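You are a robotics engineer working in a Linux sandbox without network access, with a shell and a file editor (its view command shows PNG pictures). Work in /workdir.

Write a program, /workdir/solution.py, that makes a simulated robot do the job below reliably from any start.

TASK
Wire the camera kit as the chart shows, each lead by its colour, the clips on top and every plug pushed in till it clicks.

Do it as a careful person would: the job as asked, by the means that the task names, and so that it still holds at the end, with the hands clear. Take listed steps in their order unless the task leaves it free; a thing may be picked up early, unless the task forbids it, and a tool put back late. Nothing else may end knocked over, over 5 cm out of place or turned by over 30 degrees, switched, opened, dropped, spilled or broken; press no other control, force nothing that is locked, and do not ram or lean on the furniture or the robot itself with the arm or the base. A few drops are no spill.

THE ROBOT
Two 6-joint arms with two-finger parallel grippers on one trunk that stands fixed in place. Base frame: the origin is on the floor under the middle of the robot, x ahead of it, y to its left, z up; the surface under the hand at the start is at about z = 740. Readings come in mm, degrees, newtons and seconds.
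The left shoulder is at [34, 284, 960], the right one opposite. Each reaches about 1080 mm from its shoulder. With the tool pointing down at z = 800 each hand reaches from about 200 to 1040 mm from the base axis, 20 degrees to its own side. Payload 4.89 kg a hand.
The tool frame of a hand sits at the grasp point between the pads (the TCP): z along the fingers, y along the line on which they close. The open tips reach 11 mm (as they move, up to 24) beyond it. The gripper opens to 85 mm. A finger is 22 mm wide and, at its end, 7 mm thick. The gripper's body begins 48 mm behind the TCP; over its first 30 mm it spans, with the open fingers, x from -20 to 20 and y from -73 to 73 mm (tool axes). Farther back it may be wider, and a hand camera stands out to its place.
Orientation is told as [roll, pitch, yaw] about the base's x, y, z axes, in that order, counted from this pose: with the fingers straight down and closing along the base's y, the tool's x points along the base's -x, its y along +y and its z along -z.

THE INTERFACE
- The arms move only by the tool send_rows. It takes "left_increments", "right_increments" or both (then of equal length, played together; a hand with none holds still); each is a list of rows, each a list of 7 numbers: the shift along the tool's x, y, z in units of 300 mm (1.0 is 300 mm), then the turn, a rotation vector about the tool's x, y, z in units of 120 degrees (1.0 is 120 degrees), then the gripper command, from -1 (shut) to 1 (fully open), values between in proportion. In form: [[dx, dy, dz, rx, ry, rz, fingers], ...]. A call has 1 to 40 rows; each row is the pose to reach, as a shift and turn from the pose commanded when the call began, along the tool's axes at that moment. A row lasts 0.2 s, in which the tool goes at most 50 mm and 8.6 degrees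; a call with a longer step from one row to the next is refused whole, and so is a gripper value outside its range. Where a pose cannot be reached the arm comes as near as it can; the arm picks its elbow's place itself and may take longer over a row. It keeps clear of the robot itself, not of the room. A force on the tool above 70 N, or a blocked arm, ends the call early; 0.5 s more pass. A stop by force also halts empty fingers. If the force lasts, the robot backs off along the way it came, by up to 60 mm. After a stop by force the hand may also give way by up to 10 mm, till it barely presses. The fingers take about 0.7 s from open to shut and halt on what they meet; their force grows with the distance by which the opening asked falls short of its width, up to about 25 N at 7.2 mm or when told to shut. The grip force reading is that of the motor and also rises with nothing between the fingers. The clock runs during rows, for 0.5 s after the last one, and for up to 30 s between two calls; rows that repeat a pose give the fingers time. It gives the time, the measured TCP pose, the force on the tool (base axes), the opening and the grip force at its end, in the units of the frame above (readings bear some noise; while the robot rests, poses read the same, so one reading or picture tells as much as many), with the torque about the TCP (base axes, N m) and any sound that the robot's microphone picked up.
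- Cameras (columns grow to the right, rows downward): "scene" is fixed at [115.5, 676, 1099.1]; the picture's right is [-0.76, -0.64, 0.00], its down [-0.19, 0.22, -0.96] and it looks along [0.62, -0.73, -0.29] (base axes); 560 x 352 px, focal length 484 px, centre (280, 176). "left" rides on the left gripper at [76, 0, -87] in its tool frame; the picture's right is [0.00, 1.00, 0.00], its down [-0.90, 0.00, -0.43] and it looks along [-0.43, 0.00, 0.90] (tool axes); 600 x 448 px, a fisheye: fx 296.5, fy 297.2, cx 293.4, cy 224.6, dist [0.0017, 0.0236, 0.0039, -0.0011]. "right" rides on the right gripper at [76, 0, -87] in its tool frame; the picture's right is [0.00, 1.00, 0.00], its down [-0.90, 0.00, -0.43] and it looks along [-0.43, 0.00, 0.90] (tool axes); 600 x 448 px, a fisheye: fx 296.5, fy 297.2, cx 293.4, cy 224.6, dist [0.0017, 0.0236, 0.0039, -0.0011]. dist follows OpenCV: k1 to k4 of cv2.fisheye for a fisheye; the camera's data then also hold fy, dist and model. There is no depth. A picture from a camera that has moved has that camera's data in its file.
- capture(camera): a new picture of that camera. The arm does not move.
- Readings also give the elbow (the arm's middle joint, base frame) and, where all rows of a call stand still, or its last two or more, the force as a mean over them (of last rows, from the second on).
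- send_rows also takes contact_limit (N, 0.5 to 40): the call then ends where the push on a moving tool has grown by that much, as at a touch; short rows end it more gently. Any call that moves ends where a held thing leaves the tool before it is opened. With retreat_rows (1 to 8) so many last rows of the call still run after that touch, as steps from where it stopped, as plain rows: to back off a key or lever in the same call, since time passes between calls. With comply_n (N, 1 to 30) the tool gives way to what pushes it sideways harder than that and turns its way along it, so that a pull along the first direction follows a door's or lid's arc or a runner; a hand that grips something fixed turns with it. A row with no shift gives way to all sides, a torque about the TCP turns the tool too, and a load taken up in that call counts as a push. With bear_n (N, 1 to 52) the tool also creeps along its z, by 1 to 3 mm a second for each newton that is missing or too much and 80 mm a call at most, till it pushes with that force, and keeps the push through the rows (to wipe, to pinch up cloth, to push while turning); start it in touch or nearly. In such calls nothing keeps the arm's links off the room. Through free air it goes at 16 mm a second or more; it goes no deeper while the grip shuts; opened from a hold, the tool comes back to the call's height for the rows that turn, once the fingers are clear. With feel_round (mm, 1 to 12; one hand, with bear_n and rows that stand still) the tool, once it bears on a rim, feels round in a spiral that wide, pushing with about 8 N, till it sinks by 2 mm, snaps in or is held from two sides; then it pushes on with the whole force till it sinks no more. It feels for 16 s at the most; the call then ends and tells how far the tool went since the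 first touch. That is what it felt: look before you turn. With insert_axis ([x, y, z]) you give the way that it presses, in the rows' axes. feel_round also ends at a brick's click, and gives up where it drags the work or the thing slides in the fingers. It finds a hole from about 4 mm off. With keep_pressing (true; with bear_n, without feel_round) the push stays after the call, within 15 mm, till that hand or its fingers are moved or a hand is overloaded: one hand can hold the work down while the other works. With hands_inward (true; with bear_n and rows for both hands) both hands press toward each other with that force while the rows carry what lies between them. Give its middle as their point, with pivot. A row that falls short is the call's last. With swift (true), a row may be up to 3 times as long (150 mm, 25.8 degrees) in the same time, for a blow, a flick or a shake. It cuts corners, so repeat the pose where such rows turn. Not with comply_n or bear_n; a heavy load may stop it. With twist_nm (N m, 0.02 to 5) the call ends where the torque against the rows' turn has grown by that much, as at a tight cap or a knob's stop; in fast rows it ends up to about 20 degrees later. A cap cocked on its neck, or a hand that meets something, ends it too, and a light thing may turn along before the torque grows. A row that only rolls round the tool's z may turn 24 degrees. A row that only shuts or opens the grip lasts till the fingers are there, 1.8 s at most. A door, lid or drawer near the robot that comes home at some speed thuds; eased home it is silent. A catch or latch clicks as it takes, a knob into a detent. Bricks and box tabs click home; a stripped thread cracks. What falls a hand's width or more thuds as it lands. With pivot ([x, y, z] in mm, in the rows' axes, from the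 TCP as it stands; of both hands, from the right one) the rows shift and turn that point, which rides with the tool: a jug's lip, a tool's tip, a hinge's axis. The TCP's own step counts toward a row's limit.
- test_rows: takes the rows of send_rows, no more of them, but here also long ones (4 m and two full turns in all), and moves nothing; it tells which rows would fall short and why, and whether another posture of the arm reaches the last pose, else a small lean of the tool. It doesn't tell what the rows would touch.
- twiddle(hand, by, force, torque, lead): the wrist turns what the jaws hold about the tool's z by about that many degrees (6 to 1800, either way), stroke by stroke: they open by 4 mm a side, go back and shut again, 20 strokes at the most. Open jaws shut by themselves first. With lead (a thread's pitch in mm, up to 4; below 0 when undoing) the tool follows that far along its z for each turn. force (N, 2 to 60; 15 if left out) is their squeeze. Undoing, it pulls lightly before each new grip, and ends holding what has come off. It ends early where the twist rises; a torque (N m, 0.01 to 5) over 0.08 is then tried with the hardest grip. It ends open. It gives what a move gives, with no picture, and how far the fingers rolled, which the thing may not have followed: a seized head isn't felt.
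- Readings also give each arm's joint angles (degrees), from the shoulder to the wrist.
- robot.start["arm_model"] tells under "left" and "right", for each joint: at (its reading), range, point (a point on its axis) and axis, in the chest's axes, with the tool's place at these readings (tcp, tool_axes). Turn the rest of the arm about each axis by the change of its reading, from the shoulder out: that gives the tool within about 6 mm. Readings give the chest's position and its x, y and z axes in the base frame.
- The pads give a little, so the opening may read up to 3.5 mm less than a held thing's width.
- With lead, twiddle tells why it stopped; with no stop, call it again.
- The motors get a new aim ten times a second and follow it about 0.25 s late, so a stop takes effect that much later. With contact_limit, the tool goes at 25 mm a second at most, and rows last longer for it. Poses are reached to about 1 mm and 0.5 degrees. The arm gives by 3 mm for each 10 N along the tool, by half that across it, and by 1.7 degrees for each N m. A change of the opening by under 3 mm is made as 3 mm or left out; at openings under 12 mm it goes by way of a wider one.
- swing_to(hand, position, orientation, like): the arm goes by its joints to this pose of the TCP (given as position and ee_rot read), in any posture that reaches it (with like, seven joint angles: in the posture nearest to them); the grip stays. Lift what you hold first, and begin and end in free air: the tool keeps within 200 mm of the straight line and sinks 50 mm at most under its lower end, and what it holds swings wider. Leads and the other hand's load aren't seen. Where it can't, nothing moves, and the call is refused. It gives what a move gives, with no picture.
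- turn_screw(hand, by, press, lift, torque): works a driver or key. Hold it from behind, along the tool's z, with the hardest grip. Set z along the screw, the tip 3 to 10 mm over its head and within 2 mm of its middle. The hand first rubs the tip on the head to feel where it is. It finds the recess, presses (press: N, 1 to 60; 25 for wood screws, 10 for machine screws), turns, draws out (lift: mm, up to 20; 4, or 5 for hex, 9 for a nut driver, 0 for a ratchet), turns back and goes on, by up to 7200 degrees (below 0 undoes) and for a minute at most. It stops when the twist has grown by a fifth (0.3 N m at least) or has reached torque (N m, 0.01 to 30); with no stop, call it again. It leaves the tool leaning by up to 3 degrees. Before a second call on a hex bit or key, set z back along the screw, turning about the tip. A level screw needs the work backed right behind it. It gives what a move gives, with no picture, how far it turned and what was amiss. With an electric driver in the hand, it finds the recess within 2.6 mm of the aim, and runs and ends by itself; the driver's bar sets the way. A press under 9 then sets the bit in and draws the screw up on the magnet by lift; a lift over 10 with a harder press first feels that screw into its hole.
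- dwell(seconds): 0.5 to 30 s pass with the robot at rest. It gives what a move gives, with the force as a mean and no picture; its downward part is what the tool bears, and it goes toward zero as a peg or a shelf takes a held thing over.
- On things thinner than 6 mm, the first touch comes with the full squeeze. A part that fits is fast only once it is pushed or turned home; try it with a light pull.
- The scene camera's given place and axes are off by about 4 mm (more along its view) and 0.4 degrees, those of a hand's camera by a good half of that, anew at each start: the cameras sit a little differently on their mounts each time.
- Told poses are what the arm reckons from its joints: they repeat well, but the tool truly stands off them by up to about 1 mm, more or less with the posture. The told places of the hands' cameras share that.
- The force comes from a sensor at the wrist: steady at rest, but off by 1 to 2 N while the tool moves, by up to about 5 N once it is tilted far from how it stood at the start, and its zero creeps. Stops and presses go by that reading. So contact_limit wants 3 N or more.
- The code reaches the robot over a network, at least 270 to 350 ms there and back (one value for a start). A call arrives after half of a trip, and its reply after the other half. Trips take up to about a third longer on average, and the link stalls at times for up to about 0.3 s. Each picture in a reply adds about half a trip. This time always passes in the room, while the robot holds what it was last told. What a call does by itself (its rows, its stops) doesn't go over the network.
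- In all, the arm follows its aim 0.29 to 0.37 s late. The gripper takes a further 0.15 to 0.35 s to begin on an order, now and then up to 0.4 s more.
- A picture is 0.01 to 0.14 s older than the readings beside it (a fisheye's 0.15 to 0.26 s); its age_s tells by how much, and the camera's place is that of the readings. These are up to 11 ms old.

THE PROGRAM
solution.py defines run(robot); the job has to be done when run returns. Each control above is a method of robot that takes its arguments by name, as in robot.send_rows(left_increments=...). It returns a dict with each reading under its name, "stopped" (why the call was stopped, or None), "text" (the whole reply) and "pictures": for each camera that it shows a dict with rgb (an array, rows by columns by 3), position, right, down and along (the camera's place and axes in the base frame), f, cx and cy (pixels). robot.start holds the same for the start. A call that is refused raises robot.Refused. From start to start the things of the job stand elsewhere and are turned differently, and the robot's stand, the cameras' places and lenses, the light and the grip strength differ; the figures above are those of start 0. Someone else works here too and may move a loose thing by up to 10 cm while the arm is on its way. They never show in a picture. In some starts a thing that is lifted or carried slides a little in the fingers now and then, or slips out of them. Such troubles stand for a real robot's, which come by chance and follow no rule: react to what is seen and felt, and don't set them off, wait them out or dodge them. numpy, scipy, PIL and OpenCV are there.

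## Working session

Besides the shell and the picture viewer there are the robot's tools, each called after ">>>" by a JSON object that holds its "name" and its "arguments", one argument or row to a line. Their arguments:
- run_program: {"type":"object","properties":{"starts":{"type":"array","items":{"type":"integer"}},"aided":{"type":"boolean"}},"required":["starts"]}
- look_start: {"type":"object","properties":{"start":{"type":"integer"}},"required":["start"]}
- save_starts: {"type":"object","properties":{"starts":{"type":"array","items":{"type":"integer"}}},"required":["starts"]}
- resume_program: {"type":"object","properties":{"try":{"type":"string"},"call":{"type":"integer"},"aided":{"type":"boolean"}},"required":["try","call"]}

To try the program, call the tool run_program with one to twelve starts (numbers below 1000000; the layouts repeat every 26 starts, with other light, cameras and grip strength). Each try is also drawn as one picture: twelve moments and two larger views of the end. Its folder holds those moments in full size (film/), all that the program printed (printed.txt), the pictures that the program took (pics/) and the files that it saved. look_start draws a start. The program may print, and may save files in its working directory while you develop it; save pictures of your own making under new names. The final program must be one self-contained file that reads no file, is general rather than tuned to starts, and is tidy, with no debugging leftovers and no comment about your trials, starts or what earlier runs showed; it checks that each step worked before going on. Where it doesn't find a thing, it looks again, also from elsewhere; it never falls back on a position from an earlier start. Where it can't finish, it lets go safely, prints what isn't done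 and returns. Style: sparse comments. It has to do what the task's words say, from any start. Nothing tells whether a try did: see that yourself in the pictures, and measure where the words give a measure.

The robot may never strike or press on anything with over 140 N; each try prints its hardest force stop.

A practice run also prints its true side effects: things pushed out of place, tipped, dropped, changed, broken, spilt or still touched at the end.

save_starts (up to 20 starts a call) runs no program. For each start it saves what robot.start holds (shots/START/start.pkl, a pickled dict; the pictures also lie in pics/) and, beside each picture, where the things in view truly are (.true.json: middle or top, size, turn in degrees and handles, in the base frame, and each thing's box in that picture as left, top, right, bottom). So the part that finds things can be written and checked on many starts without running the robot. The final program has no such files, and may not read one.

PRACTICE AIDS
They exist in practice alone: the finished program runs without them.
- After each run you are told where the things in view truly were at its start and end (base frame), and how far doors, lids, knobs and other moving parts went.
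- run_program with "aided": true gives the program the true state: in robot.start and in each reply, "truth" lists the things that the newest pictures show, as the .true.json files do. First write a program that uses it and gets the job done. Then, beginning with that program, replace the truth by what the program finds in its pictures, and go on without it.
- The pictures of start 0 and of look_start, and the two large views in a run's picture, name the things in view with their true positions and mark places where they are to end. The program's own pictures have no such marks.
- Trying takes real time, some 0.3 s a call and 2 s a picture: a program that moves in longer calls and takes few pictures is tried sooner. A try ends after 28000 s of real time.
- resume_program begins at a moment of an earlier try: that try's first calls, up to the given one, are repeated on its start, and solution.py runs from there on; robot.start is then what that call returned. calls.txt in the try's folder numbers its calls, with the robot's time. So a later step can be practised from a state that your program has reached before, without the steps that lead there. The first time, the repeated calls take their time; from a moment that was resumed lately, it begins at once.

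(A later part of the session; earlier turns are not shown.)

```bash
cd /workdir; cat src/d_plug.py src/e_surface.py
```

```text
@dataclass(eq=False)
class Shape:
    """A plug along its axis, from the point that the fingers take."""
    rear: float
    front: float
    tip: float
    half_width: float
    half_height: float
    keyed: bool

    def lies_flat(self, grip):
        return -0.5 < grip - 2 * self.half_width < 1.3

    def sections(self):
        """Level slices of the coloured parts: rear, front, half width, height."""
        h = self.half_height
        if self.keyed:
            body = [(self.rear, self.front, self.half_width, z) for z in np.linspace(0.7, 2 * h - 0.7, 4)]
        else:
            body = [(self.rear, self.front, h * np.cos(a), h + h * np.sin(a)) for a in np.radians([-60, -30, 0, 30, 60])]
        return body + [(self.rear - 5, self.rear + 3, 3.7, h), (self.rear - 10, self.rear, 3.0, h), (self.rear - 22, self.rear, 2.2, h)]


RJ45 = Shape(rear=-10.0, front=16.0, tip=28.5, half_width=7.0, half_height=6.0, keyed=True)
BARREL = Shape(rear=-11.0, front=17.0, tip=25.0, half_width=6.5, half_height=6.5, keyed=False)


def shape_of(colour):
    return BARREL if colour == "black" else RJ45


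@dataclass(eq=False)
class Plug:
    colour: str
    at: np.ndarray
    yaw: float
    score: float = 0.0
    range: float = 0.0
    fresh: bool = False
    rolled: bool = False


def silhouette(shape, spot, yaw, points, eye):
    """Signed distance of points on a level plane from the plug's outline as seen from the eye."""
    ahead, left = heading(yaw)
    offset = points - spot
    lean = (spot - eye) / (eye[2] - spot[2])
    along, across = offset @ ahead, offset @ left
    distance = np.inf
    for rear, front, half, height in shape.sections():
        shift = lean * (TABLE + height - spot[2])
        a = np.abs(along - shift @ ahead - (rear + front) / 2) - (front - rear) / 2 + 1.5
        b = np.abs(across - shift @ left) - half + 1.5
        distance = np.minimum(distance, np.hypot(np.maximum(a, 0), np.maximum(b, 0)) + np.minimum(np.maximum(a, b), 0) - 1.5)
    return distance


def fit_plug(view, colour, spot, known):
    """Fits the plug's outline to the colour map near a spot; known weighs the pixels that tell."""
    shape = shape_of(colour)
    blur = max(0.5, np.linalg.norm(spot - view.origin) / 330)

    def drawn(at, yaw, points):
        return 1 / (1 + np.exp(np.clip(silhouette(shape, at, yaw, points, view.origin) / blur * 2, -30, 30)))

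    def patch(at, yaw, size):
        ahead, left = heading(yaw)
        grid = lattice(np.arange(-30 - size, 27 + size), np.arange(-13 - size, 14 + size))
        return grid, at + grid @ np.array([ahead, left])

    best = (-np.inf,)
    for yaw in range(-180, 180, 12):
        _, points = patch(spot, yaw, 12)
        model = drawn(spot, yaw, patch(spot, yaw, 0)[1]).astype(np.float32)
        signed = (2 * view.sample(view.maps[colour], points) - 0.8) * view.sample(known, points)
        match = cv2.matchTemplate(signed, model - 0.25, cv2.TM_CCORR)
        i, j = np.unravel_index(match.argmax(), match.shape)
        best = max(best, (match[i, j], yaw, tuple(points[i + 30, j + 13])))
    yaw, at = float(best[1]), np.array(best[2])

    for _ in range(2):
        grid, points = patch(at, yaw, 0)
        seen, weight = view.sample(view.maps[colour], points), view.sample(known, points)
        if shape.keyed:
            lean = (at - view.origin) / (view.origin[2] - at[2]) * 7 @ np.array(heading(yaw)).T
            weight = weight * ~((grid[..., 0] - lean[0] > shape.front - 10) & (np.abs(grid[..., 1] - lean[1]) < 3.8))
        fit = least_squares(lambda q: ((drawn(at + [q[0], q[1], 0], yaw + q[2], points) - seen) * weight).ravel(),
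                            np.zeros(3), loss="soft_l1", f_scale=0.4, max_nfev=12)
        at, yaw = at + [fit.x[0], fit.x[1], 0], yaw + fit.x[2]
    model = drawn(at, yaw, points)
    shared = (np.minimum(model, seen) * weight).sum()
    missing, extra = (np.maximum(model - seen, 0) * weight).sum(), (np.maximum(seen - model, 0) * weight).sum()
    score = shared / (shared + missing + 0.5 * extra + 0.2 * (model * (1 - weight)).sum() + 1e-6)

    def along_axis(ahead, left, up):
        return at + lattice(ahead, left, [up])[:, :, 0] @ np.array([*heading(yaw), UP])

    nose = along_axis(np.arange(shape.front + 2, shape.tip + 1), [-2, -1, 0, 1, 2], 2.0 * shape.keyed)
    if shape.keyed:
        shine = ramp(view.sample(view.white, nose).mean(), 0.1, 0.5)
    else:
        body = np.median(view.sample(view.light, along_axis([-4, 0, 4], [-3, 0, 3], 0.0)))
        shine = ramp(view.sample(view.light, nose).max() - body, 0.25, 0.5)
    shine = max(shine, 0.5 * (1 - view.sample(known, nose).mean()))
    return Plug(colour, at, wrap(yaw), score * (0.75 + 0.25 * shine), np.linalg.norm(at - view.origin), True)


def find_plugs(view, colour, kit):
    """The loose plugs of one colour in a view, best first."""
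    height = view.origin[2] - TABLE
    span = np.arange(-1, 1, 1.5 / min(1.4 * height, 520)) * min(1.4 * height, 520)
    plane = view.origin * [1, 1, 0] + lattice(span, span, [TABLE + shape_of(colour).half_height])[:, :, 0]
    crowded = cv2.blur(view.sample(view.things, plane), (35, 35)) > 0.6 * cv2.blur(view.sample(view.free, plane), (35, 35))
    usable = ~crowded & (apart(plane, view.origin) < 1.4 * height) & kit.on_worktop(plane, -15)
    known = (view.free * (1 - cv2.dilate(view.others(colour), np.ones((3, 3))))).astype(np.float32)
    window = disk(9).astype(np.float32) / disk(9).sum()
    mass = cv2.filter2D(view.sample(view.maps[colour] * known, plane) * usable, -1, window)
    mass /= np.maximum(cv2.filter2D(view.sample(known, plane), -1, window), 0.6)
    plugs = []
    for _ in range(8):
        if mass.max() < 0.55 or sum(plug.score > 0.8 for plug in plugs) == 2:
            break
        i, j = np.unravel_index(mass.argmax(), mass.shape)
        cv2.circle(mass, (int(j), int(i)), 10, 0.0, -1)
        fit = fit_plug(view, colour, plane[i, j], known)
        rivals = [plug for plug in plugs if apart(plug.at, fit.at) < 12]
        if fit.score > max([0.6] + [plug.score for plug in rivals]):
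            plugs = [plug for plug in plugs if plug not in rivals] + [fit]
    return sorted(plugs, key=lambda plug: -plug.score)[:2]


def straight(start, end, way, count):
    """Samples of an edge and of its mirror image, each with the way across it."""
    return [[point * mirror, np.multiply(way, mirror)] for point in np.linspace(start, end, count) for mirror in ([1, 1, 1], [1, -1, 1])]


def rounded(x, radius, angles):
    return [[(x, radius * np.sin(a), radius * np.cos(a)), (0, np.sin(a), np.cos(a))] for a in np.radians(angles)]


# The edges that the hand's camera sees on a plug between the pads.
HELD_EDGES = {
    RJ45: np.array(straight((28.5, 1, 3), (28.5, 4.6, 3), (1, 0, 0), 3) + straight((16, 3.9, 5), (16, 5.6, 5), (1, 0, 0), 3)
                   + straight((9.3, 0.3, 7), (9.3, 1.7, 7), (1, 0, 0), 3) + straight((11, 2.8, 6.8), (14, 2.8, 6.4), (0, 1, 0), 2)
                   + straight((-10, 4.9, -6), (-10, 6, -6), (1, 0, 0), 2) + straight((-10, 1, 6), (-10, 5, 6), (1, 0, 0), 2)
                   + straight((-16, 3.4, 0), (-19, 3.1, 0), (0, 1, 0), 2) + straight((-22, 2.2, 0), (-24, 2.2, 0), (0, 1, 0), 1)
                   + rounded(-20, 3, [-35, -12, 12, 35])),
    BARREL: np.array(rounded(25, 1.7, [-50, -25, 0, 25, 50]) + straight((23, 1.6, 0), (24.3, 1.6, 0), (0, 1, 0), 2)
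                     + rounded(16, 6.5, [-45, -30, -8, 0, 8, 30, 45]) + rounded(-12, 6.5, [-30, -10, 10, 30])
                     + straight((-17, 3.1, 0), (-20, 2.6, 0), (0, 1, 0), 3) + straight((-22.5, 2.1, 0), (-24, 2.1, 0), (0, 1, 0), 2)
                     + rounded(-20.7, 2.7, [-35, -12, 12, 35])),
}


def fit_held(view, shape, origin, axes):
    """A held plug's origin and axes (rows), how far its nose has dipped from the pose expected, and the match (0 to 1)."""
    logs = np.log(cv2.GaussianBlur(view.picture["rgb"].astype(np.float32), (0, 0), 0.6) + 12)
    points, ways = HELD_EDGES[shape].transpose(1, 0, 2)

    def middle(pose):
        """The picture hardly tells the height; a plug that dips has lain nose down on the table, so it sits higher."""
        return origin + (pose[..., :3] + 0.3 * np.maximum(pose[..., 3:], 0) * UP) @ axes

    def drawn(pose, points):
        c, s = np.cos(np.radians(pose[..., 3:])), np.sin(np.radians(pose[..., 3:]))
        x, y, z = points.T
        return view.project(middle(pose)[..., None, :] + np.stack(np.broadcast_arrays(c * x + s * z, y, c * z - s * x), -1) @ axes)

    def contrast(uv, gap):
        sides = [cv2.remap(logs, (uv + side * gap).astype(np.float32), None, cv2.INTER_LINEAR) for side in (1, -1)]
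        return np.linalg.norm(sides[0] - sides[1], axis=-1)

    normal = drawn(np.zeros(4), points + 0.1 * ways) - drawn(np.zeros(4), points)
    normal /= np.linalg.norm(normal, axis=1, keepdims=True)
    poses = lattice(np.arange(-9, 9.1, 0.5), np.arange(-0.8, 0.9, 0.4), [-1, 0, 1, 2], np.arange(-14, 19, 1.5)).reshape(-1, 4)
    match = np.sqrt(np.minimum(contrast(drawn(poses, points), 0.9 * normal) / 0.8, 1)).mean(1)
    best = (match - 0.003 * np.sum((poses / [3.0, 1.0, 0.8, 6.0]) ** 2, 1)).argmax()
    pose = poses[best]
    steps = np.arange(-1.6, 1.61, 0.1)
    for _ in range(2):
        across = drawn(pose, points)[:, None] + steps[:, None] * normal[:, None]
        rise = contrast(across, 0.7 * normal[:, None])
        edges = across[np.arange(len(points)), rise.argmax(1)]
        weight = ramp(rise.max(1), 0.04, 0.25) * (np.abs(steps[rise.argmax(1)]) < 1.55)
        pose = least_squares(lambda q: np.append(((drawn(q, points) - edges) * normal).sum(1) * weight, q / [5.0, 1.7, 0.33, 10.0]),
                             pose, loss="soft_l1", f_scale=0.4).x
    dipped = Rotation.from_euler("y", pose[3], degrees=True).as_matrix().T @ axes
    return middle(pose), dipped, pose[3], match[best]


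def clip_on_top(view, origin, axes):
    """Whether the pale clip shows on the front of a plug's body."""
    front, rear = (view.sample(view.pallor, origin + lattice(ahead, np.arange(-2, 3), [5.5])[:, :, 0] @ axes).mean(0)
                   for ahead in ([12, 13, 14], [1, 3, 5]))
    return (front - rear).max() > 0.25


def colour_held(view, origin, axes):
    """The colour of the plug between the pads."""
    spine = origin + lattice(np.arange(-22, 4), [-1.5, 0, 1.5], [3.0])[:, :, 0] @ axes
    shares = {name: view.sample(image, spine).mean() for name, image in view.unmasked.items()} | {"black": 0.35}
    return max(shares, key=shares.get)


class Surface:
    """The table from above: a layer for each lead's colour, and one for anything at all."""

    CELL = 1.5

    def __init__(self, kit):
        self.kit = kit
        ahead, left = (np.arange(low - 30, high + 30, self.CELL) for low, high in WORKTOP.T)
        self.cells = kit.place(lattice(ahead, left, [3.0])[:, :, 0])
        self.layers = {name: np.zeros(self.cells.shape[:2], np.float32) for name in [*CHART, "things"]}
        self.sharpness = np.zeros(self.cells.shape[:2], np.float32)
        self.photo = np.zeros(self.cells.shape, np.float32)

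    def update(self, view, plugged):
        height = view.origin[2] - TABLE
        distance = np.linalg.norm(self.cells - view.origin, axis=2)
        sharpness = height / distance ** 2 * (view.sample(view.free, self.cells) > 0.99) * (distance < 1.8 * height)
        better = sharpness > self.sharpness
        self.sharpness[better] = sharpness[better]
        self.photo[better] = np.log(view.sample(view.picture["rgb"], self.cells)[better] + 20.0)
        self.layers["things"][better] = view.sample(view.things, self.cells)[better]
        for colour, sockets in CHART.items():
            # A cable sags from a seated plug to the table.
            reach = np.min([apart(self.cells, self.kit.socket(name)) if name in plugged else distance + 1e3 for name in sockets], 0)
            rise = (SOCKET_HEIGHT - 3) * np.exp(-(np.maximum(reach - 40, 0) / 60) ** 2)
            self.layers[colour][better] = view.sample(view.maps[colour], self.cells + rise[..., None] * UP)[better]

    def moved(self, colour):
        self.sharpness *= 0.25
        self.layers[colour][:] = 0

    def index(self, points):
        return (self.kit.local(points)[..., :2] - WORKTOP[0] + 30) / self.CELL

    def sample(self, layer, points):
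        return map_coordinates(layer, np.moveaxis(self.index(points), -1, 0), order=1)

    def obstacles(self, colours, traces=()):
        """Two layers without specks: some leads with some traced cables, and those leads' plugs alone."""
        layers = [ramp(self.layers[colour], 0.35, 0.7) for colour in colours]
        layers = [layer * ramp(cv2.GaussianBlur(layer, (0, 0), 6), 0.07, 0.11) for layer in layers]
        leads = np.max(layers, 0)
        for spots in traces:
            cv2.polylines(leads, [self.index(spots)[:, ::-1].round().astype(np.int32)], False, 1.0, 2)
        return leads, np.max([cv2.morphologyEx(layer, cv2.MORPH_OPEN, disk(7)) for layer in layers], 0)

    def crowd(self, obstacles):
        """A layer that grows from 0 to 1 toward the obstacles."""
        taken = cv2.GaussianBlur(obstacles[0], (0, 0), 1.0) > 0.4
        gap = cv2.distanceTransform((~taken).astype(np.uint8), cv2.DIST_L2, 3) * self.CELL
        return ramp(gap, 34, 12).astype(np.float32)

    def clutter(self, obstacles, spot, yaw, width, ahead=12.5, own=False):
        """The areas (mm2) of what bars a hold, and of cables under the fingertips; own counts the lead itself among those."""
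        side = opening_for(width) / 2 + 9
        grid = lattice(np.arange(-12.5, ahead), np.arange(-side, side + 0.1))
        points, across = spot + grid @ np.array(heading(yaw)), np.abs(grid[..., 1])
        leads, plugs = (self.sample(layer, points) for layer in obstacles)
        anything = self.sample(self.layers["things"], points) * (across > width / 2 + 6) * own
        between = across < 4.5
        beside = ~between & (grid[..., 0] < 13)
        return np.array([(leads * between + plugs * beside).sum(), (np.maximum(leads, anything) * beside).sum()])

    def crossings(self, first, second):
        """Where two cables cross: the place, how surely (0 to 1) the second lies on top, and whether it runs to the first's left (1) or right (-1)."""
        def area(a, b):
            return a[..., 0] * b[..., 1] - a[..., 1] * b[..., 0]

        def look(spots):
            return np.median([self.sample(self.photo[..., i], spots) for i in range(3)], 1)

        ways, other_ways, between = np.diff(first, axis=0)[:, None], np.diff(second, axis=0), second[:-1] - first[:-1, None]
        sense = area(ways, other_ways) + 1e-9
        along, other_along = area(between, other_ways) / sense, area(between, ways) / sense
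        gaps = apart(first[:, None], second)
        clear = first[gaps.min(1) > 6], second[gaps.min(0) > 6]
        for i, j in np.argwhere((np.abs(along - 0.5) < 0.5) & (np.abs(other_along - 0.5) < 0.5) & all(map(len, clear))):
            place = first[i] + along[i, j] * ways[i, 0]
            under, over = (look(spots[np.argsort(apart(spots, place))[:6]]) for spots in clear)
            share = (look(place + lattice([-1, 0, 1], [-1, 0, 1], [0]).reshape(-1, 3)) - under) @ (over - under) / (np.sum((over - under) ** 2) + 1e-6)
            self.share = share  # dbg
            yield place, ramp(share, 0.35, 0.65), np.sign(sense[i, j])

    def trace(self, colour, spot, yaw):
        """Follows a cable from a spot along a heading: its points, 5 mm apart, and their headings."""
        own = self.layers[colour]
        trail = own + 0.3 * np.max([self.layers[other] for other in all_but(colour)], 0)
        turns, steps, shifts = np.arange(-25, 26, 2.5), np.arange(3, 16), np.arange(-4, 4.1, 0.5)
        spots, yaws, sure = [spot], [yaw], 1
        for _ in range(int((LEAD - 40) / 5)):
            score = self.sample(trail, np.array([spot + np.outer(steps, heading(yaw + turn)[0]) for turn in turns])).mean(1)
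            if score.max() < 0.2 or len(spots) > sure + 12:
                break
            yaw += 0.7 * turns[score > 0.9 * score.max()].mean()
            spot = spot + 5 * heading(yaw)[0]
            across = spot + np.outer(shifts, heading(yaw)[1])
            weight = self.sample(own, across) + 0.02
            spot = (spot + weight @ across / weight.sum()) / 2
            spots.append(spot)
            yaws.append(yaw)
            if weight.max() > 0.4:
                sure = len(spots)
        return np.array(spots[:sure]), np.array(yaws[:sure])

    def cable_at(self, colour, spot, yaw):
        """The middle and heading of the cable near a spot, and how surely it is there (0 to 1)."""
        trials = [(spot + shift * heading(yaw)[1], yaw + turn) for shift in np.arange(-10, 10.1, 0.5) for turn in range(-24, 25, 4)]
        strip = lattice(np.arange(-11, 12, 2), [-1.2, 0, 1.2])
        scores = self.sample(self.layers[colour], np.array([at + strip @ np.array(heading(angle)) for at, angle in trials])).mean((1, 2))
        return *trials[scores.argmax()], scores.max()


def all_but(colour):
    return [other for other in CHART if other != colour]


def opening_for(width):
    return NARROW if width > 2 * CABLE else 13.0
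```

```bash
cd /workdir; cat src/f_hand.py; head -c 24000 src/g_job.py
```

```text
# Boxes round the nearly shut gripper and its camera: from, to, half width, and height over the fingertips from, to.
GRIPPER = [(-11, 11, 21, 0, 38), (-20, 20, 26, 38, 72), (-14, 14, 44, 42, 72), (-20, 20, 70, 72, 102),
           (-45, 45, 70, 102, 130), (-105, -40, 25, 85, 130)]
GRIPPER_POINTS = np.vstack([lattice(-np.linspace(back, front, 7), np.linspace(-half, half, 13), TIP - np.linspace(low, high, 6)).reshape(-1, 3)
                            for back, front, half, low, high in GRIPPER])


def standing(lean):
    """The pinch point's height when the fingertips stand on the table."""
    return (TIP - PINCH[2]) * np.cos(np.radians(lean)) + 11 * abs(np.sin(np.radians(lean)))


class Hand:
    """One arm with its gripper and camera.

    A stop is (place, yaw, lean); its place is that of self.point, which rides with the tool.
    """

    WRIST, REACH, TWIST = 242.0, 912.0, 165.0

    def __init__(self, robot, side, sounds):
        self.robot, self.side, self.sounds = robot, side, sounds
        self.sign = 1 if side == "left" else -1
        self.shoulder = np.add(robot.start["chest position"], robot.start["arm_model"][side]["point"][0])
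        self.reply = robot.start
        self.tcp, self.axes = self.measured
        self.point = PINCH
        self.opening = NARROW
        picture = robot.start["pictures"][side]
        self.told_offset = picture["position"] - self.tcp - self.tool_axes(picture) @ CAMERA_AT
        place, match = locate_camera(picture, self.width)
        self.camera_at = place if match > 0.7 else CAMERA_AT

    @property
    def measured(self):
        roll, lean, yaw = self.reply[self.side + "_ee_rot"]
        return np.array(self.reply[self.side + "_position"], float), orientation(yaw, lean, roll)

    @property
    def position(self):
        tcp, axes = self.measured
        return tcp + axes @ self.point

    @property
    def force(self):
        return np.array(self.reply[self.side + "_force"], float)

    @property
    def width(self):
        return self.reply[self.side + "_gripper_width"]

    @property
    def aim(self):
        """The stop commanded last."""
        _, lean, yaw = Rotation.from_matrix(self.axes @ FINGERS_DOWN).as_euler("xyz", degrees=True)
        bearing = self.bearing(self.tcp)
        return self.tcp + self.axes @ self.point, bearing + wrap(yaw - bearing), lean

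    def bearing(self, place):
        """The yaw at which the last joint is in the middle of its range."""
        x, y, _ = place - self.shoulder
        return np.degrees(np.arctan2(y, x)) + 12 * self.sign

    def stretch(self, place, yaw, lean):
        """The share of the arm's reach that the pinch point takes at a stop."""
        if abs(yaw - self.bearing(place)) > self.TWIST:
            return np.inf
        return np.linalg.norm(place - orientation(yaw, lean)[:, 2] * (self.WRIST + PINCH[2]) - self.shoulder) / self.REACH

    @staticmethod
    def tool_axes(picture):
        return Rotation.from_matrix(np.array([picture["right"], picture["down"], picture["along"]]).T @ CAMERA_AXES).as_matrix()

    def look(self):
        reply = self.robot.capture(camera=self.side)
        self.listen(reply)
        picture = reply["pictures"][self.side]
        axes = self.tool_axes(picture)
        tcp = picture["position"] - self.told_offset - axes @ CAMERA_AT
        view = View(picture, tcp + axes @ self.camera_at, CAMERA_AXES @ axes.T)
        view.tcp, view.tool = tcp, axes
        return view

    def listen(self, reply):
        if reply.get("heard"):
            self.sounds.append(str(reply["heard"]))

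    def poses(self, stops, step):
        """TCP poses, a row apart, through the stops."""
        poses, last = [], np.hstack(self.aim)
        for stop in map(np.hstack, stops):
            change = stop - last
            count = max(1, int(np.ceil(max(np.linalg.norm(change[:3]) / step, np.linalg.norm(change[3:]) / 7.5))))
            for between in np.linspace(last, stop, count + 1)[1:]:
                axes = orientation(*between[3:])
                poses.append((between[:3] - axes @ self.point, axes))
            last = stop
        return poses

    def rows(self, poses):
        grip = self.opening / 42.5 - 1
        return [[*(self.axes.T @ (tcp - self.tcp) / 300).tolist(),
                 *(Rotation.from_matrix(self.axes.T @ axes).as_rotvec(degrees=True) / 120).tolist(), grip] for tcp, axes in poses]

    def arrived(self, reply, pose):
        """Takes in the reply to rows that end in a pose; whether the hand got there."""
        self.reply = reply
        self.listen(reply)
        (tcp, axes), (true_tcp, true_axes) = pose, self.measured
        if reply["stopped"] or "out of reach" in reply["text"] or np.linalg.norm(tcp - true_tcp) > 12:
            self.tcp, self.axes = true_tcp, true_axes
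            return False
        trust = 0.3 * (np.linalg.norm(self.force) < 3)
        slip = Rotation.from_matrix(axes.T @ true_axes).as_rotvec()
        self.tcp, self.axes = tcp + trust * (true_tcp - tcp), axes @ Rotation.from_rotvec(trust * slip).as_matrix()
        return True

    def follow(self, poses, **options):
        for first in range(0, len(poses), 40):
            part = poses[first:first + 40]
            if not self.arrived(self.robot.send_rows(**{self.side + "_increments": self.rows(part)}, **options), part[-1]):
                return False
        return True

    def move(self, *stops, step=42.0, **options):
        """Goes through the stops; False if something ended the move early."""
        return self.follow(self.poses(stops, step), **options)

    def shift(self, offset, **options):
        place, yaw, lean = self.aim
        return self.move((place + offset, yaw, lean), **options)

    def grip(self, opening):
        self.opening = opening
        self.follow([(self.tcp, self.axes)])

    def rise(self):
        """The stop, if one is needed, that lifts the hand clear."""
        place, yaw, lean = self.aim
        return [(at_height(place, HOVER - 25), yaw, lean)] if place[2] < TABLE + HOVER - 30 else []

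    def travel(self, place, yaw, lean):
        """Goes to a stop in free air, or as near as the arm reaches."""
        for _ in range(30):
            if not 1 < self.stretch(place, yaw, lean) < np.inf:
                break
            place = place + 5 * (self.shoulder - place) * [1, 1, 0] / apart(self.shoulder, place)
        self.opening = NARROW
        return self.move(*self.rise(), (place, yaw, lean))

    def back_toward(self, place, length):
        """Slackens a cable that has snagged on the way from a place."""
        way = (place - self.aim[0]) * [1, 1, 0]
        self.shift(way * min(1, length / max(np.linalg.norm(way), 1)), step=10)

    def let_go(self, opening):
        """Opens the fingers and lifts them clear, giving way to a cable that is taut round them."""
        self.point = PINCH
        self.grip(opening)
        for height in (self.aim[0][2] - TABLE + 35, HOVER - 25):
            place, yaw, lean = self.aim
            self.move((at_height(place, height), yaw, lean), step=20)
            for _ in range(3):
                pull = self.force * [1, 1, 0]
                if np.linalg.norm(pull) > 3.5:
                    print("  hooked", self.force, round(height))  # dbg
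                    self.shift(20 * pull / np.linalg.norm(pull), step=5, contact_limit=8)


def move_together(robot, plans):
    """Moves both hands at once; plans maps a hand to its stops."""
    paths = {hand: hand.poses(stops, 42.0) for hand, stops in plans.items()}
    count = max(len(path) for path in paths.values())
    paths = {hand: path + path[-1:] * (count - len(path)) for hand, path in paths.items()}
    for first in range(0, count, 40):
        parts = {hand: path[first:first + 40] for hand, path in paths.items()}
        reply = robot.send_rows(**{hand.side + "_increments": hand.rows(part) for hand, part in parts.items()})
        if not all([hand.arrived(reply, part[-1]) for hand, part in parts.items()]):
            return


@dataclass
class Hold:
    """A way to take a plug or a cable; raised keeps the fingertips above cables that lie beside it."""
    hand: Hand
    spot: np.ndarray
    yaw: float
    lean: float
    width: float = 0.0
    raised: bool = False
    clutter: float = 0.0

    def stop(self):
        return at_height(self.spot, standing(self.lean)), self.yaw, self.lean

    def fits(self, width):
        """Whether the fingers have shut on the right thing; with no cable near, a wider one is a plug that lies on its edge."""
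        clear = self.width == 2 * RJ45.half_width and not self.raised and self.clutter < 12
        return -2.5 < width - self.width < (5.2 if clear else 1.3)


def outward(colour, socket):
    """1 for a lead's left socket, -1 for its right one."""
    return 1 if socket == CHART[colour][0] else -1


def unwound(plug, socket):
    """The plug's yaw, counted so that turning it to its socket doesn't wind the cable."""
    middle = 50 * outward(plug.colour, socket)
    return middle + wrap(plug.yaw - middle)


class Job:
    def __init__(self, robot):
        self.robot = robot
        self.sounds = []
        self.hands = [Hand(robot, side, self.sounds) for side in ("left", "right")]
        self.hand = self.lead = self.kit = self.surface = None
        # For each socket that is done, the hand that did it and where that hand found it.
        self.plugged = {}
        self.loose = {colour: [] for colour in CHART}
        self.setbacks = dict.fromkeys(CHART, 0)
        self.misses, self.snags = [], {colour: [] for colour in CHART}
        self.chance = np.random.default_rng(0)

    def open_sockets(self, colour):
        return [name for name in CHART[colour] if name not in self.plugged]

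    def seated(self, colour):
        return [Plug(colour, self.kit.socket(name, 28), self.kit.yaw) for name in CHART[colour] if name in self.plugged]

    def other_ends(self, plug):
        return [end for end in self.loose[plug.colour] + self.seated(plug.colour) if apart(end.at, plug.at) > 25]

    def heard(self, sound, since=0):
        return any(sound in text for text in self.sounds[since:])

    def clicked(self, since):
        return self.heard("snap", since) or self.heard("click", since)

    # Getting about

    def park(self, hand):
        rest = np.array([500.0, 520.0 * hand.sign, TABLE + 290])
        if np.linalg.norm(hand.aim[0] - rest) > 20:
            hand.travel(rest, 0, 0)

    def use(self, hand):
        for other in self.hands:
            if other is not hand:
                self.park(other)
        self.hand = hand

    def effort(self, hand, *stops):
        """How awkward some stops are for a hand; infinite where it doesn't reach."""
        stretch = max(hand.stretch(*stop) for stop in stops)
        return 3 * stretch + 0.4 * (hand is not self.hand) if stretch < 1 else np.inf

    def collides(self, place, yaw, lean, plugged):
        points = self.kit.local(place + (GRIPPER_POINTS - PINCH) @ orientation(yaw, lean).T)[:, None]
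        stiff_ends = [([-58, SOCKETS[name] - 2, 15], [-42, SOCKETS[name] + 2, SOCKET_HEIGHT + 2]) for name in plugged]
        boxes = np.array([*self.kit.solids(plugged), *stiff_ends])
        return bool(np.any(np.all((points > boxes[:, 0] - 1.5) & (points < boxes[:, 1] + 1.5), axis=2)))

    # Looking

    def survey(self):
        for x, y, height, lean in ((645, 40, 275, -22), (605, -60, 305, -30), (620, 140, 245, -12)):
            move_together(self.robot, {hand: [(at_height([x, y + 230 * hand.sign], height), 0, lean)] for hand in self.hands})
            views = [hand.look() for hand in self.hands]
            self.kit = find_kit(views)
            if self.kit:
                self.surface = Surface(self.kit)
                move_together(self.robot, {hand: [(self.kit.place([-250, 190 * hand.sign - 70, 285]), self.kit.yaw, 0)] for hand in self.hands})
                for view in views + [hand.look() for hand in self.hands]:
                    self.note(view)
                return True
        return False

    def note(self, view):
        """Brings the surface and the loose plugs up to date with a view."""
        def in_plain_sight(plug):
            around = plug.at + lattice([-25, 0, 25], [-25, 0, 25], [0])[:, :, 0]
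            return view.sample(view.free, around).min() > 0.9 and apart(plug.at, view.origin) < 0.9 * (view.origin[2] - TABLE)

        view.classify(self.kit.hidden(self.plugged))
        self.surface.update(view, self.plugged)
        for colour in CHART:
            wanted = len(self.open_sockets(colour))
            found = find_plugs(view, colour, self.kit) if wanted else []
            earlier = [plug for plug in self.loose[colour] if not in_plain_sight(plug)]
            kept = []
            for plug in sorted(found + earlier, key=lambda p: p.range / 1500 - p.score - 0.25 * p.fresh):
                if all(apart(plug.at, other.at) > 25 or (plug in found) == (other in found) for other in kept):
                    kept.append(plug)
            self.loose[colour] = kept[:wanted]

    def disturbed(self, colour):
        self.surface.moved(colour)
        for plugs in self.loose.values():
            for plug in plugs:
                plug.fresh = False

    def look_over(self, ahead, left):
        """A wide view round a place given in the kit's axes."""
        stop = self.kit.place([ahead, left, 285]), self.kit.yaw, 0
        self.use(min(self.hands, key=lambda hand: self.effort(hand, stop)))
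        self.hand.travel(*stop)
        self.note(self.hand.look())

    def hover(self, hold):
        """A close view from above a hold."""
        self.use(hold.hand)
        self.hand.travel(at_height(hold.spot + 10 * heading(hold.yaw)[0], HOVER), hold.yaw, hold.lean)
        self.note(self.hand.look())

    def viewpoint(self, spot, yaw):
        """A hold to look at a spot from, along a heading if a hand reaches that."""
        holds = [Hold(hand, spot, angle, LEANS[0]) for angle in (yaw, wrap(yaw, 180), self.kit.yaw) for hand in self.hands]
        return min(holds, key=lambda hold: min(self.effort(hold.hand, hold.stop()), 9 + hold.hand.stretch(*hold.stop())) + 0.5 * (hold.yaw != yaw))

    def trace(self, end):
        return self.surface.trace(end.colour, end.at - 20 * heading(end.yaw)[0], end.yaw + 180)

    def in_the_way(self, plug):
        """The other leads, and the far part of the plug's own."""
        return self.surface.obstacles(all_but(plug.colour), [self.trace(end)[0][:55] for end in self.other_ends(plug)])

    def locate(self, colour):
        """A lead's loose plugs as they lie now; one that isn't seen is put, with no score, where the cable ends."""
        def seen():
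            return [plug for plug in self.loose[colour] if plug.fresh]

        wanted = len(self.open_sockets(colour))
        hints = [end.at for end in self.loose[colour] + self.seated(colour)] or [self.kit.socket(name, 120) for name in CHART[colour]]
        x, y, _ = self.kit.local(np.mean(hints, 0))
< truncated lines 337-375 >
...r plug in plugs)
        count = min(len(first), max(40, 79 - len(second)))
        return np.vstack([first[:count], second[:79 - count][::-1]])

    def hook(self, colour, plugs, other, entries):
        """How badly a lead will be hooked through another one's loop if that is laid first; entries counts those over its cable."""
        loop = self.kit.loop(other)
        outline = np.vstack([loop, *(self.kit.socket(name) for name in CHART[other][::-1])])[:, :2].astype(np.float32)
        left, right = (SOCKETS[name] for name in CHART[other])
        in_the_end = {name: float(right < SOCKETS[name] < left) for name in CHART[colour]}
        inside = in_the_end | {name: ramp(cv2.pointPolygonTest(outline, plug.at[:2].tolist(), True), -20, 20)
                               for name, plug in zip(self.open_sockets(colour), plugs)}
        under, needed = np.diff(list(inside.values()))[0] - entries, np.diff(list(in_the_end.values()))[0]
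        gap = apart(loop, self.kit.loop(colour)[:, None]).min()
        return abs(under - np.clip(under, min(0, needed), max(0, needed))) * (1.2 + gap / 70)

    def next_lead(self):
        """The first of the order in which the leads get least in each other's way."""
        left = [colour for colour in CHART if self.open_sockets(colour)]
        loose = {colour: self.paired(self.loose[colour]) for colour in left}
        courses = {colour: self.course(plugs) for colour, plugs in loose.items() if len(plugs) == 2}
        if_later, if_earlier = {}, {}
        for other in CHART:
            loop, obstacles = self.kit.loop(other), self.surface.obstacles([other])
            for colour in set(left) - {other}:
                plugs = loose[colour]
                clutter = [self.surface.clutter(obstacles, p.at, p.yaw, 14, 28) for p in plugs]
                if_later[other, colour] = sum(0.6 if barred > 12 else 0.25 * (cables > 15) for barred, cables in clutter)
                crossings = list(self.surface.crossings(courses[other], courses[colour])) if {other, colour} <= set(courses) else []
                if_later[other, colour] += max([(1 - on_top) * (1.8 - 0.6 * ramp(min(apart(place, p.at) for p in plugs), 70, 140))
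                                                for place, on_top, _ in crossings], default=0)
                gaps = np.array([apart(loop, p.at).min() for p in plugs])
                hemmed_in = np.array([self.kit.local(p.at)[0] > -90 for p in plugs])
                if_earlier[other, colour] = np.sum(0.5 * ramp(gaps, 45, 18) * (1 + hemmed_in) + 0.15 * ramp(gaps, 120, 20))
                if_earlier[other, colour] += self.hook(colour, plugs, other, sum(on_top * sense for _, on_top, sense in crossings))

        def trouble(order):
            total = 0.25 * max(0, self.setbacks[order[0]] - 2) - 1.5 * bool(self.seated(order[0])) - 0.5 * (order[0] == self.lead)
            for i, colour in enumerate(order):
                total += (1 - 0.03 * i) * sum((if_earlier if other in order[:i] else if_later)[other, colour] for other in all_but(colour))
            return total

        print("order", min(permutations(left), key=trouble), {k[0][:3] + ">" + k[1][:3]: round(float(v), 1) for k, v in if_later.items() if v > 0}, "E", {k[0][:3] + ">" + k[1][:3]: round(float(v), 1) for k, v in if_earlier.items() if v > 0.7})  # dbg
        return min(permutations(left), key=trouble)[0]

    def next_end(self, colour, plugs):
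        """The plug to do first, and its socket."""
        plugs, sockets = self.paired(plugs), self.open_sockets(colour)
        if len(plugs) < 2:
            return plugs[0], sockets[0]

        def trouble(first):
            """How hard a plug is to take, and how much the other one is crossed or dragged if it goes first."""
            socket, other = self.kit.socket(sockets[first], 36), plugs[1 - first].at
            beside = (self.kit.local(socket)[1] - self.kit.local(other)[1]) * (1 - 2 * first)
            hold = self.hold_on(plugs[first], sockets[first])
            upset = 0.03 * max(0, 70 - beside) + 0.007 * max(0, apart(socket, other) - 250)
            print("   ", sockets[first], self.kit.local(plugs[first].at)[:2].round(), round(plugs[first].yaw), round(plugs[first].score, 2), hold and bool(hold.raised), "upset", round(upset, 2))  # dbg
            return (0.5 * hold.raised if hold else 1.5) + upset + self.chance.uniform(0, 0.3 * self.setbacks[colour])

        first = min((0, 1), key=trouble)
        return plugs[first], sockets[first]

    def tolerance(self, colour):
        """The clutter put up with at a hold; it grows while a lead makes no headway."""
        return 12 + 10 * max(0, self.setbacks[colour] - 3)

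    def hold_on(self, plug, socket):
        """The best hold to take a plug to its socket with; None if it can't be taken as it lies."""
        if not plug.score or any(apart(plug.at, missed) < 8 for missed in self.misses):
            return None
        shape, yaw = shape_of(plug.colour), unwound(plug, socket)
        obstacles = self.in_the_way(plug)
        options = [(np.inf, None)]
        for back in (0, 3, 6):
            spot, width = plug.at - back * heading(yaw)[0], 2 * shape.half_width
            barred, cables = self.surface.clutter(obstacles, spot, yaw, width, shape.tip + back, plug.range < 300)
            for hand, lean in product(self.hands, LEANS):
                hold = Hold(hand, spot, yaw, lean, width, cables > 10, barred)
                if barred < self.tolerance(plug.colour) and not self.collides(*hold.stop(), self.plugged):
                    effort = self.effort(hand, hold.stop(), (self.kit.socket(socket, 12 + back), self.kit.yaw, lean))
                    options.append((barred / 10 + min(cables, 20) / 15 + back / 8 - lean / 8 + effort, hold))
        return min(options, key=lambda option: option[0])[1]

    def place_costs(self, plug, socket, yaw):
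        """Places round a plug, and how badly it would lie at each with that yaw."""
        places = plug.at + lattice(*[np.arange(-240, 241, 6)] * 2, [0]).reshape(-1, 3)
        places = places[self.kit.on_worktop(places, 25) & (self.kit.local(places)[:, 0] < -58)]
        crowd = self.surface.crowd(self.in_the_way(plug))
        cost = sum(1.5 * self.surface.sample(crowd, places + ahead * heading(yaw)[0]) for ahead in (-10, 15))
        cost += apart(places, self.kit.socket(socket, 60)) / 150 + 2 * ramp(apart(places, plug.at), 30, 15)
        return places, cost + sum(2 * ramp(apart(places, end.at), 90, 35) for end in self.other_ends(plug))

    def spots_along(self, plug):
        """Where a lead may be taken to move a plug: the way back from it, and a hold that heads toward it."""
        colour = plug.colour
        near, far = self.in_the_way(plug), self.surface.obstacles(all_but(colour))
        fixed = [self.trace(end)[0] for other in all_but(colour) for end in self.seated(other)]
        found = [(back, plug.at - back * heading(plug.yaw)[0], plug.yaw, 2 * shape_of(colour).half_width)
                 for back in (0, 7, 14, -8, -15, -22) if plug.score]
        for end in [plug] + self.other_ends(plug):
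            spots, yaws = self.trace(end)
            for i in range(3, len(spots) - 2, 2):
                back, yaw = (20 + 5 * i, yaws[i] + 180) if end is plug else (LEAD - 20 - 5 * i, yaws[i])
                on_cable = self.surface.sample(self.surface.layers[colour], spots[i - 2:i + 3]).mean() > 0.45
                if on_cable and (0 if end is plug else 80) < back < 260:
                    found.append((back, spots[i], yaw, CABLE))
        for back, spot, yaw, width in found:
            on_plug = width > CABLE
            barred, cables = self.surface.clutter(near if back < 80 else far, spot, yaw, width, own=on_plug and plug.range < 300)
            # A cable that lies right under this one is hidden, but would be taken with it.
            hidden = any(apart(spots, spot).min() < 9 for spots in fixed)
            clutter = 2 * barred if on_plug else barred + cables + 100 * hidden
            if clutter < 55 + self.tolerance(colour):
                yield back, Hold(self.hand, spot, yaw, 0.0, width, on_plug and cables > 10, clutter)

    def plan_shift(self, plug, socket):
        """The best way to bring a plug to a free place: a hold, a slide out from under things, and the hand's goal and turn."""
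        upright = np.clip(self.kit.yaw - unwound(plug, socket), -100, 100)
        costs = {turn: self.place_costs(plug, socket, plug.yaw + turn) for turn in (upright, upright / 2, 0.0)}
        options = []
        for (back, hold), turn in product(self.spots_along(plug), costs):
            places, cost = costs[turn]
            moves, lengths = places - plug.at, apart(places, plug.at)
            goals = places + Rotation.from_euler("z", turn, degrees=True).apply(hold.spot - plug.at)
            if back <= 55:
                # The plug follows the hand, but a cable that is pushed back springs out again.
                cost = cost + lengths / (250 if hold.width > CABLE else 120) + 1.2 * ramp(-moves @ heading(plug.yaw)[0], 0, 120)
                cost += abs(upright - turn) / 60
            elif turn == 0:
                cost = cost + 1 + lengths / 120 + 20 * (moves @ (hold.spot - plug.at) < 0.8 * lengths * apart(hold.spot, plug.at))
            else:
                continue
            cost += abs(back) / 80 + 0.4 * hold.raised + max(0, hold.clutter - 12) / 15
            cost += sum(1.5 * (apart(hold.spot, missed) < 12) for missed in self.misses)
            cost += sum(2 * ramp(apart(hold.spot, snag), 40, 20) for snag in self.snags[plug.colour])
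            cost += sum(20 * (apart(goals, end.at) > LEAD - back - 80) for end in self.seated(plug.colour))
            cost += self.chance.uniform(0, 0.2 * self.setbacks[plug.colour])
            options += [(cost[i], back, hold, goals[i], turn) for i in np.argsort(cost)[:60:12] if cost[i] < 20]
        for _, back, hold, goal, turn in sorted(options, key=lambda option: option[0]):
            yaws = sorted((wrap(hold.yaw), wrap(hold.yaw + 180)), key=lambda yaw: abs(yaw + turn / 2))
            for yaw, lean in product(yaws, (0, LEANS[1])):
                stops = (at_height(hold.spot, standing(lean)), yaw, lean), (at_height(goal, standing(lean)), yaw + turn, lean)
                hand = min(self.hands, key=lambda hand: self.effort(hand, *stops))
                if self.effort(hand, *stops) < np.inf and not any(self.collides(*stop, self.plugged) for stop in stops):
                    print("  pull plan", plug.colour, self.kit.local(hold.spot)[:2].round(), round(yaw), (goal - hold.spot)[:2].round(), "back", back, "turn", round(turn), "raised", hold.raised, "clutter", round(hold.clutter), "cost", round(_, 2), len(options))  # dbg
                    return replace(hold, hand=hand, yaw=yaw, lean=lean), -np.clip(2 * back, 0, 45) * heading(hold.yaw)[0], goal, turn
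        return None

    # Handling

    def take(self, hold, highest):
        """Sets the fingertips down at a hold and shuts them if they get low enough; whether they hold a thing of the right width."""
        hand, (low, yaw, lean) = self.hand, hold.stop()
        hand.opening = opening_for(hold.width)
        hand.move((at_height(low, HOVER - 25), yaw, lean), (low + 20 * UP, yaw, lean), step=28)
        touched = not hand.move((low + (CABLE + 0.6 if hold.raised else -5) * UP, yaw, lean), step=4, contact_limit=5)
        height = hand.position[2] - low[2]
        if height < highest:
            if touched:
                hand.move((low + (height + 0.8 * (height < 5)) * UP, yaw, lean))
            hand.grip(0.0)
            print("  take", round(height, 1), hand.width)  # dbg
            if hold.fits(hand.width):
                self.misses.clear()
                return True
        print("  no hold", round(height, 1), hand.width)  # dbg
        self.misses.append(hold.spot)
        hand.let_go(NARROW)
        return False

    def set_down(self):
        """Lowers what is held to the table, and lets go."""
        hand = self.hand
        hand.point = PINCH
        place, yaw, lean = hand.aim
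        if hand.width > 2:
            hand.move((at_height(place, standing(lean) + 0.5), yaw, lean), step=4, contact_limit=4)
        hand.let_go(NARROW + 4)

    def carry(self, goal, yaw, lean):
        """Takes what is held over the other leads to a goal, lower if its cable is held down; False if it snags or is lost."""
        hand, width, origin = self.hand, self.hand.width, self.hand.aim[0]
        for rise in sorted({np.clip(0.6 * apart(origin, goal) - 48, 0, 90), 0}, reverse=True):
            place, first_yaw, _ = hand.aim
            start, end = self.kit.local(place), self.kit.local(goal)
            leave, arrive = (np.array([min(point[0], -45), point[1], 48]) for point in (start, end))
            arch = [(leave + share * (arrive - leave) + rise * UP, first_yaw + share * (yaw - first_yaw)) for share in (0.1, 0.85)]
            path = [([start[0], start[1], 48], first_yaw), (leave, first_yaw), *arch, (arrive, yaw), (end, yaw)]
            stops = [(self.kit.place(point), angle, lean) for point, angle in path]
            if rise and max(hand.stretch(*stop) for stop in stops[2:4]) > 0.99:
                continue
            arrived = hand.move(*stops, step=25, contact_limit=np.clip(self.setbacks[self.lead], 6.0, 10.0))
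            if hand.width < width - 2.5:
                return False
            if arrived:
                return True
            print("  snag", round(rise), hand.force, self.kit.local(hand.position).round())  # dbg
        hand.back_toward(origin, 30)
        return False

    def shift(self, plug, socket):
        """Brings a plug to lie where it can be taken, by a hold on it or on its cable."""
        plan = self.plan_shift(plug, socket)
        if not plan:
            print("  no pull")  # dbg
            self.setbacks[plug.colour] += 2
            return
        hold, slide, goal, turn = plan
        if hold.width == CABLE or hold.hand is not self.hand:
            self.hover(hold)
        if hold.width == CABLE:
            hold.spot, hold.yaw, sure = self.surface.cable_at(plug.colour, hold.spot, hold.yaw)
            clutter = self.surface.clutter(self.surface.obstacles(all_but(plug.colour)), hold.spot, hold.yaw, CABLE).sum()
            print("  cable", self.kit.local(hold.spot)[:2].round(), round(hold.yaw), round(sure, 2), round(clutter))  # dbg
            if sure < 0.5 or clutter > hold.clutter + 1.5 * self.tolerance(plug.colour):
                self.misses.append(hold.spot)
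                return
        taken = self.take(hold, 14)
        self.disturbed(plug.colour)
        if not taken:
            return
        start, yaw, lean = self.hand.aim
        if self.hand.move((start + 5 * UP, yaw, lean), (start + slide + 10 * UP, yaw, lean), step=10, contact_limit=5):
            self.carry(at_height(goal, 25), yaw + turn, lean)
        else:
            print("  pull sto
```

```bash
cd /workdir; sed -n 118,200p src/g_job.py
```

```text
        self.surface.moved(colour)
        for plugs in self.loose.values():
            for plug in plugs:
                plug.fresh = False

    def look_over(self, ahead, left):
        """A wide view round a place given in the kit's axes."""
        stop = self.kit.place([ahead, left, 285]), self.kit.yaw, 0
        self.use(min(self.hands, key=lambda hand: self.effort(hand, stop)))
        self.hand.travel(*stop)
        self.note(self.hand.look())

    def hover(self, hold):
        """A close view from above a hold."""
        self.use(hold.hand)
        self.hand.travel(at_height(hold.spot + 10 * heading(hold.yaw)[0], HOVER), hold.yaw, hold.lean)
        self.note(self.hand.look())

    def viewpoint(self, spot, yaw):
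        """A hold to look at a spot from, along a heading if a hand reaches that."""
        holds = [Hold(hand, spot, angle, LEANS[0]) for angle in (yaw, wrap(yaw, 180), self.kit.yaw) for hand in self.hands]
        return min(holds, key=lambda hold: min(self.effort(hold.hand, hold.stop()), 9 + hold.hand.stretch(*hold.stop())) + 0.5 * (hold.yaw != yaw))

    def trace(self, end):
        return self.surface.trace(end.colour, end.at - 20 * heading(end.yaw)[0], end.yaw + 180)

    def in_the_way(self, plug):
        """The other leads, and the far part of the plug's own."""
        return self.surface.obstacles(all_but(plug.colour), [self.trace(end)[0][:55] for end in self.other_ends(plug)])

    def locate(self, colour):
        """A lead's loose plugs as they lie now; one that isn't seen is put, with no score, where the cable ends."""
        def seen():
            return [plug for plug in self.loose[colour] if plug.fresh]

        wanted = len(self.open_sockets(colour))
        hints = [end.at for end in self.loose[colour] + self.seated(colour)] or [self.kit.socket(name, 120) for name in CHART[colour]]
        x, y, _ = self.kit.local(np.mean(hints, 0))
        for ahead, left in ((np.clip(x - 60, -300, -180), y), (-150, y + 170), (-150, y - 170), (-290, 200), (-290, -330)):
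            self.look_over(ahead, np.clip(left, -500, 380))
            known = seen() + self.seated(colour)
            if len(known) == 1:
                spots, yaws = self.trace(known[0])
                guess = Plug(colour, spots[-1] + 20 * heading(yaws[-1])[0], wrap(yaws[-1]))
                if len(spots) > 55 and self.kit.on_worktop(guess.at):
                    self.hover(self.viewpoint(guess.at, self.kit.yaw))
                    return (seen() + [guess])[:wanted]
            if len(known) == 2:
                return seen()
        return (seen() + [guess])[:wanted] if len(known) == 1 else []

    def close_look(self, plug, socket):
        """The plug as seen from right above it; None if it is no longer there."""
        for _ in range(3):
            self.hover(self.hold_on(plug, socket) or self.viewpoint(plug.at, unwound(plug, socket)))
            near = [p for p in self.loose[plug.colour] if p.fresh and p.range < 300 and apart(p.at, plug.at) < 60]
            if not near:
                return None
            last, plug = plug, min(near, key=lambda p: apart(p.at, plug.at))
            if apart(plug.at, last.at) < 20 and abs(wrap(plug.yaw - last.yaw)) < 30:
                break
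        return plug

    # Choosing

    def paired(self, plugs):
        """A lead's loose plugs in the order of its sockets, so that the cable needn't cross itself."""
        if len(plugs) < 2:
            return plugs
        turns = [np.diff(self.trace(plug)[1]).sum() if plug.score else 0 for plug in plugs]
        agreed = min(turns) < -90 and max(turns) > 90
        leftward = turns[0] if agreed else self.kit.local(plugs[0].at)[1] - self.kit.local(plugs[1].at)[1]
        return plugs if leftward >= 0 else plugs[::-1]

    def course(self, plugs):
        """Points along a cable from the first of its two loose plugs to the second."""
        first, second = (self.trace(plug)[0] for plug in plugs)
        count = min(len(first), max(40, 79 - len(second)))
        return np.vstack([first[:count], second[:79 - count][::-1]])

    def hook(self, colour, plugs, other, entries):
        """How badly a lead will be hooked through another one's loop if that is laid first; entries counts those over its cable."""
        loop = self.kit.loop(other)
```

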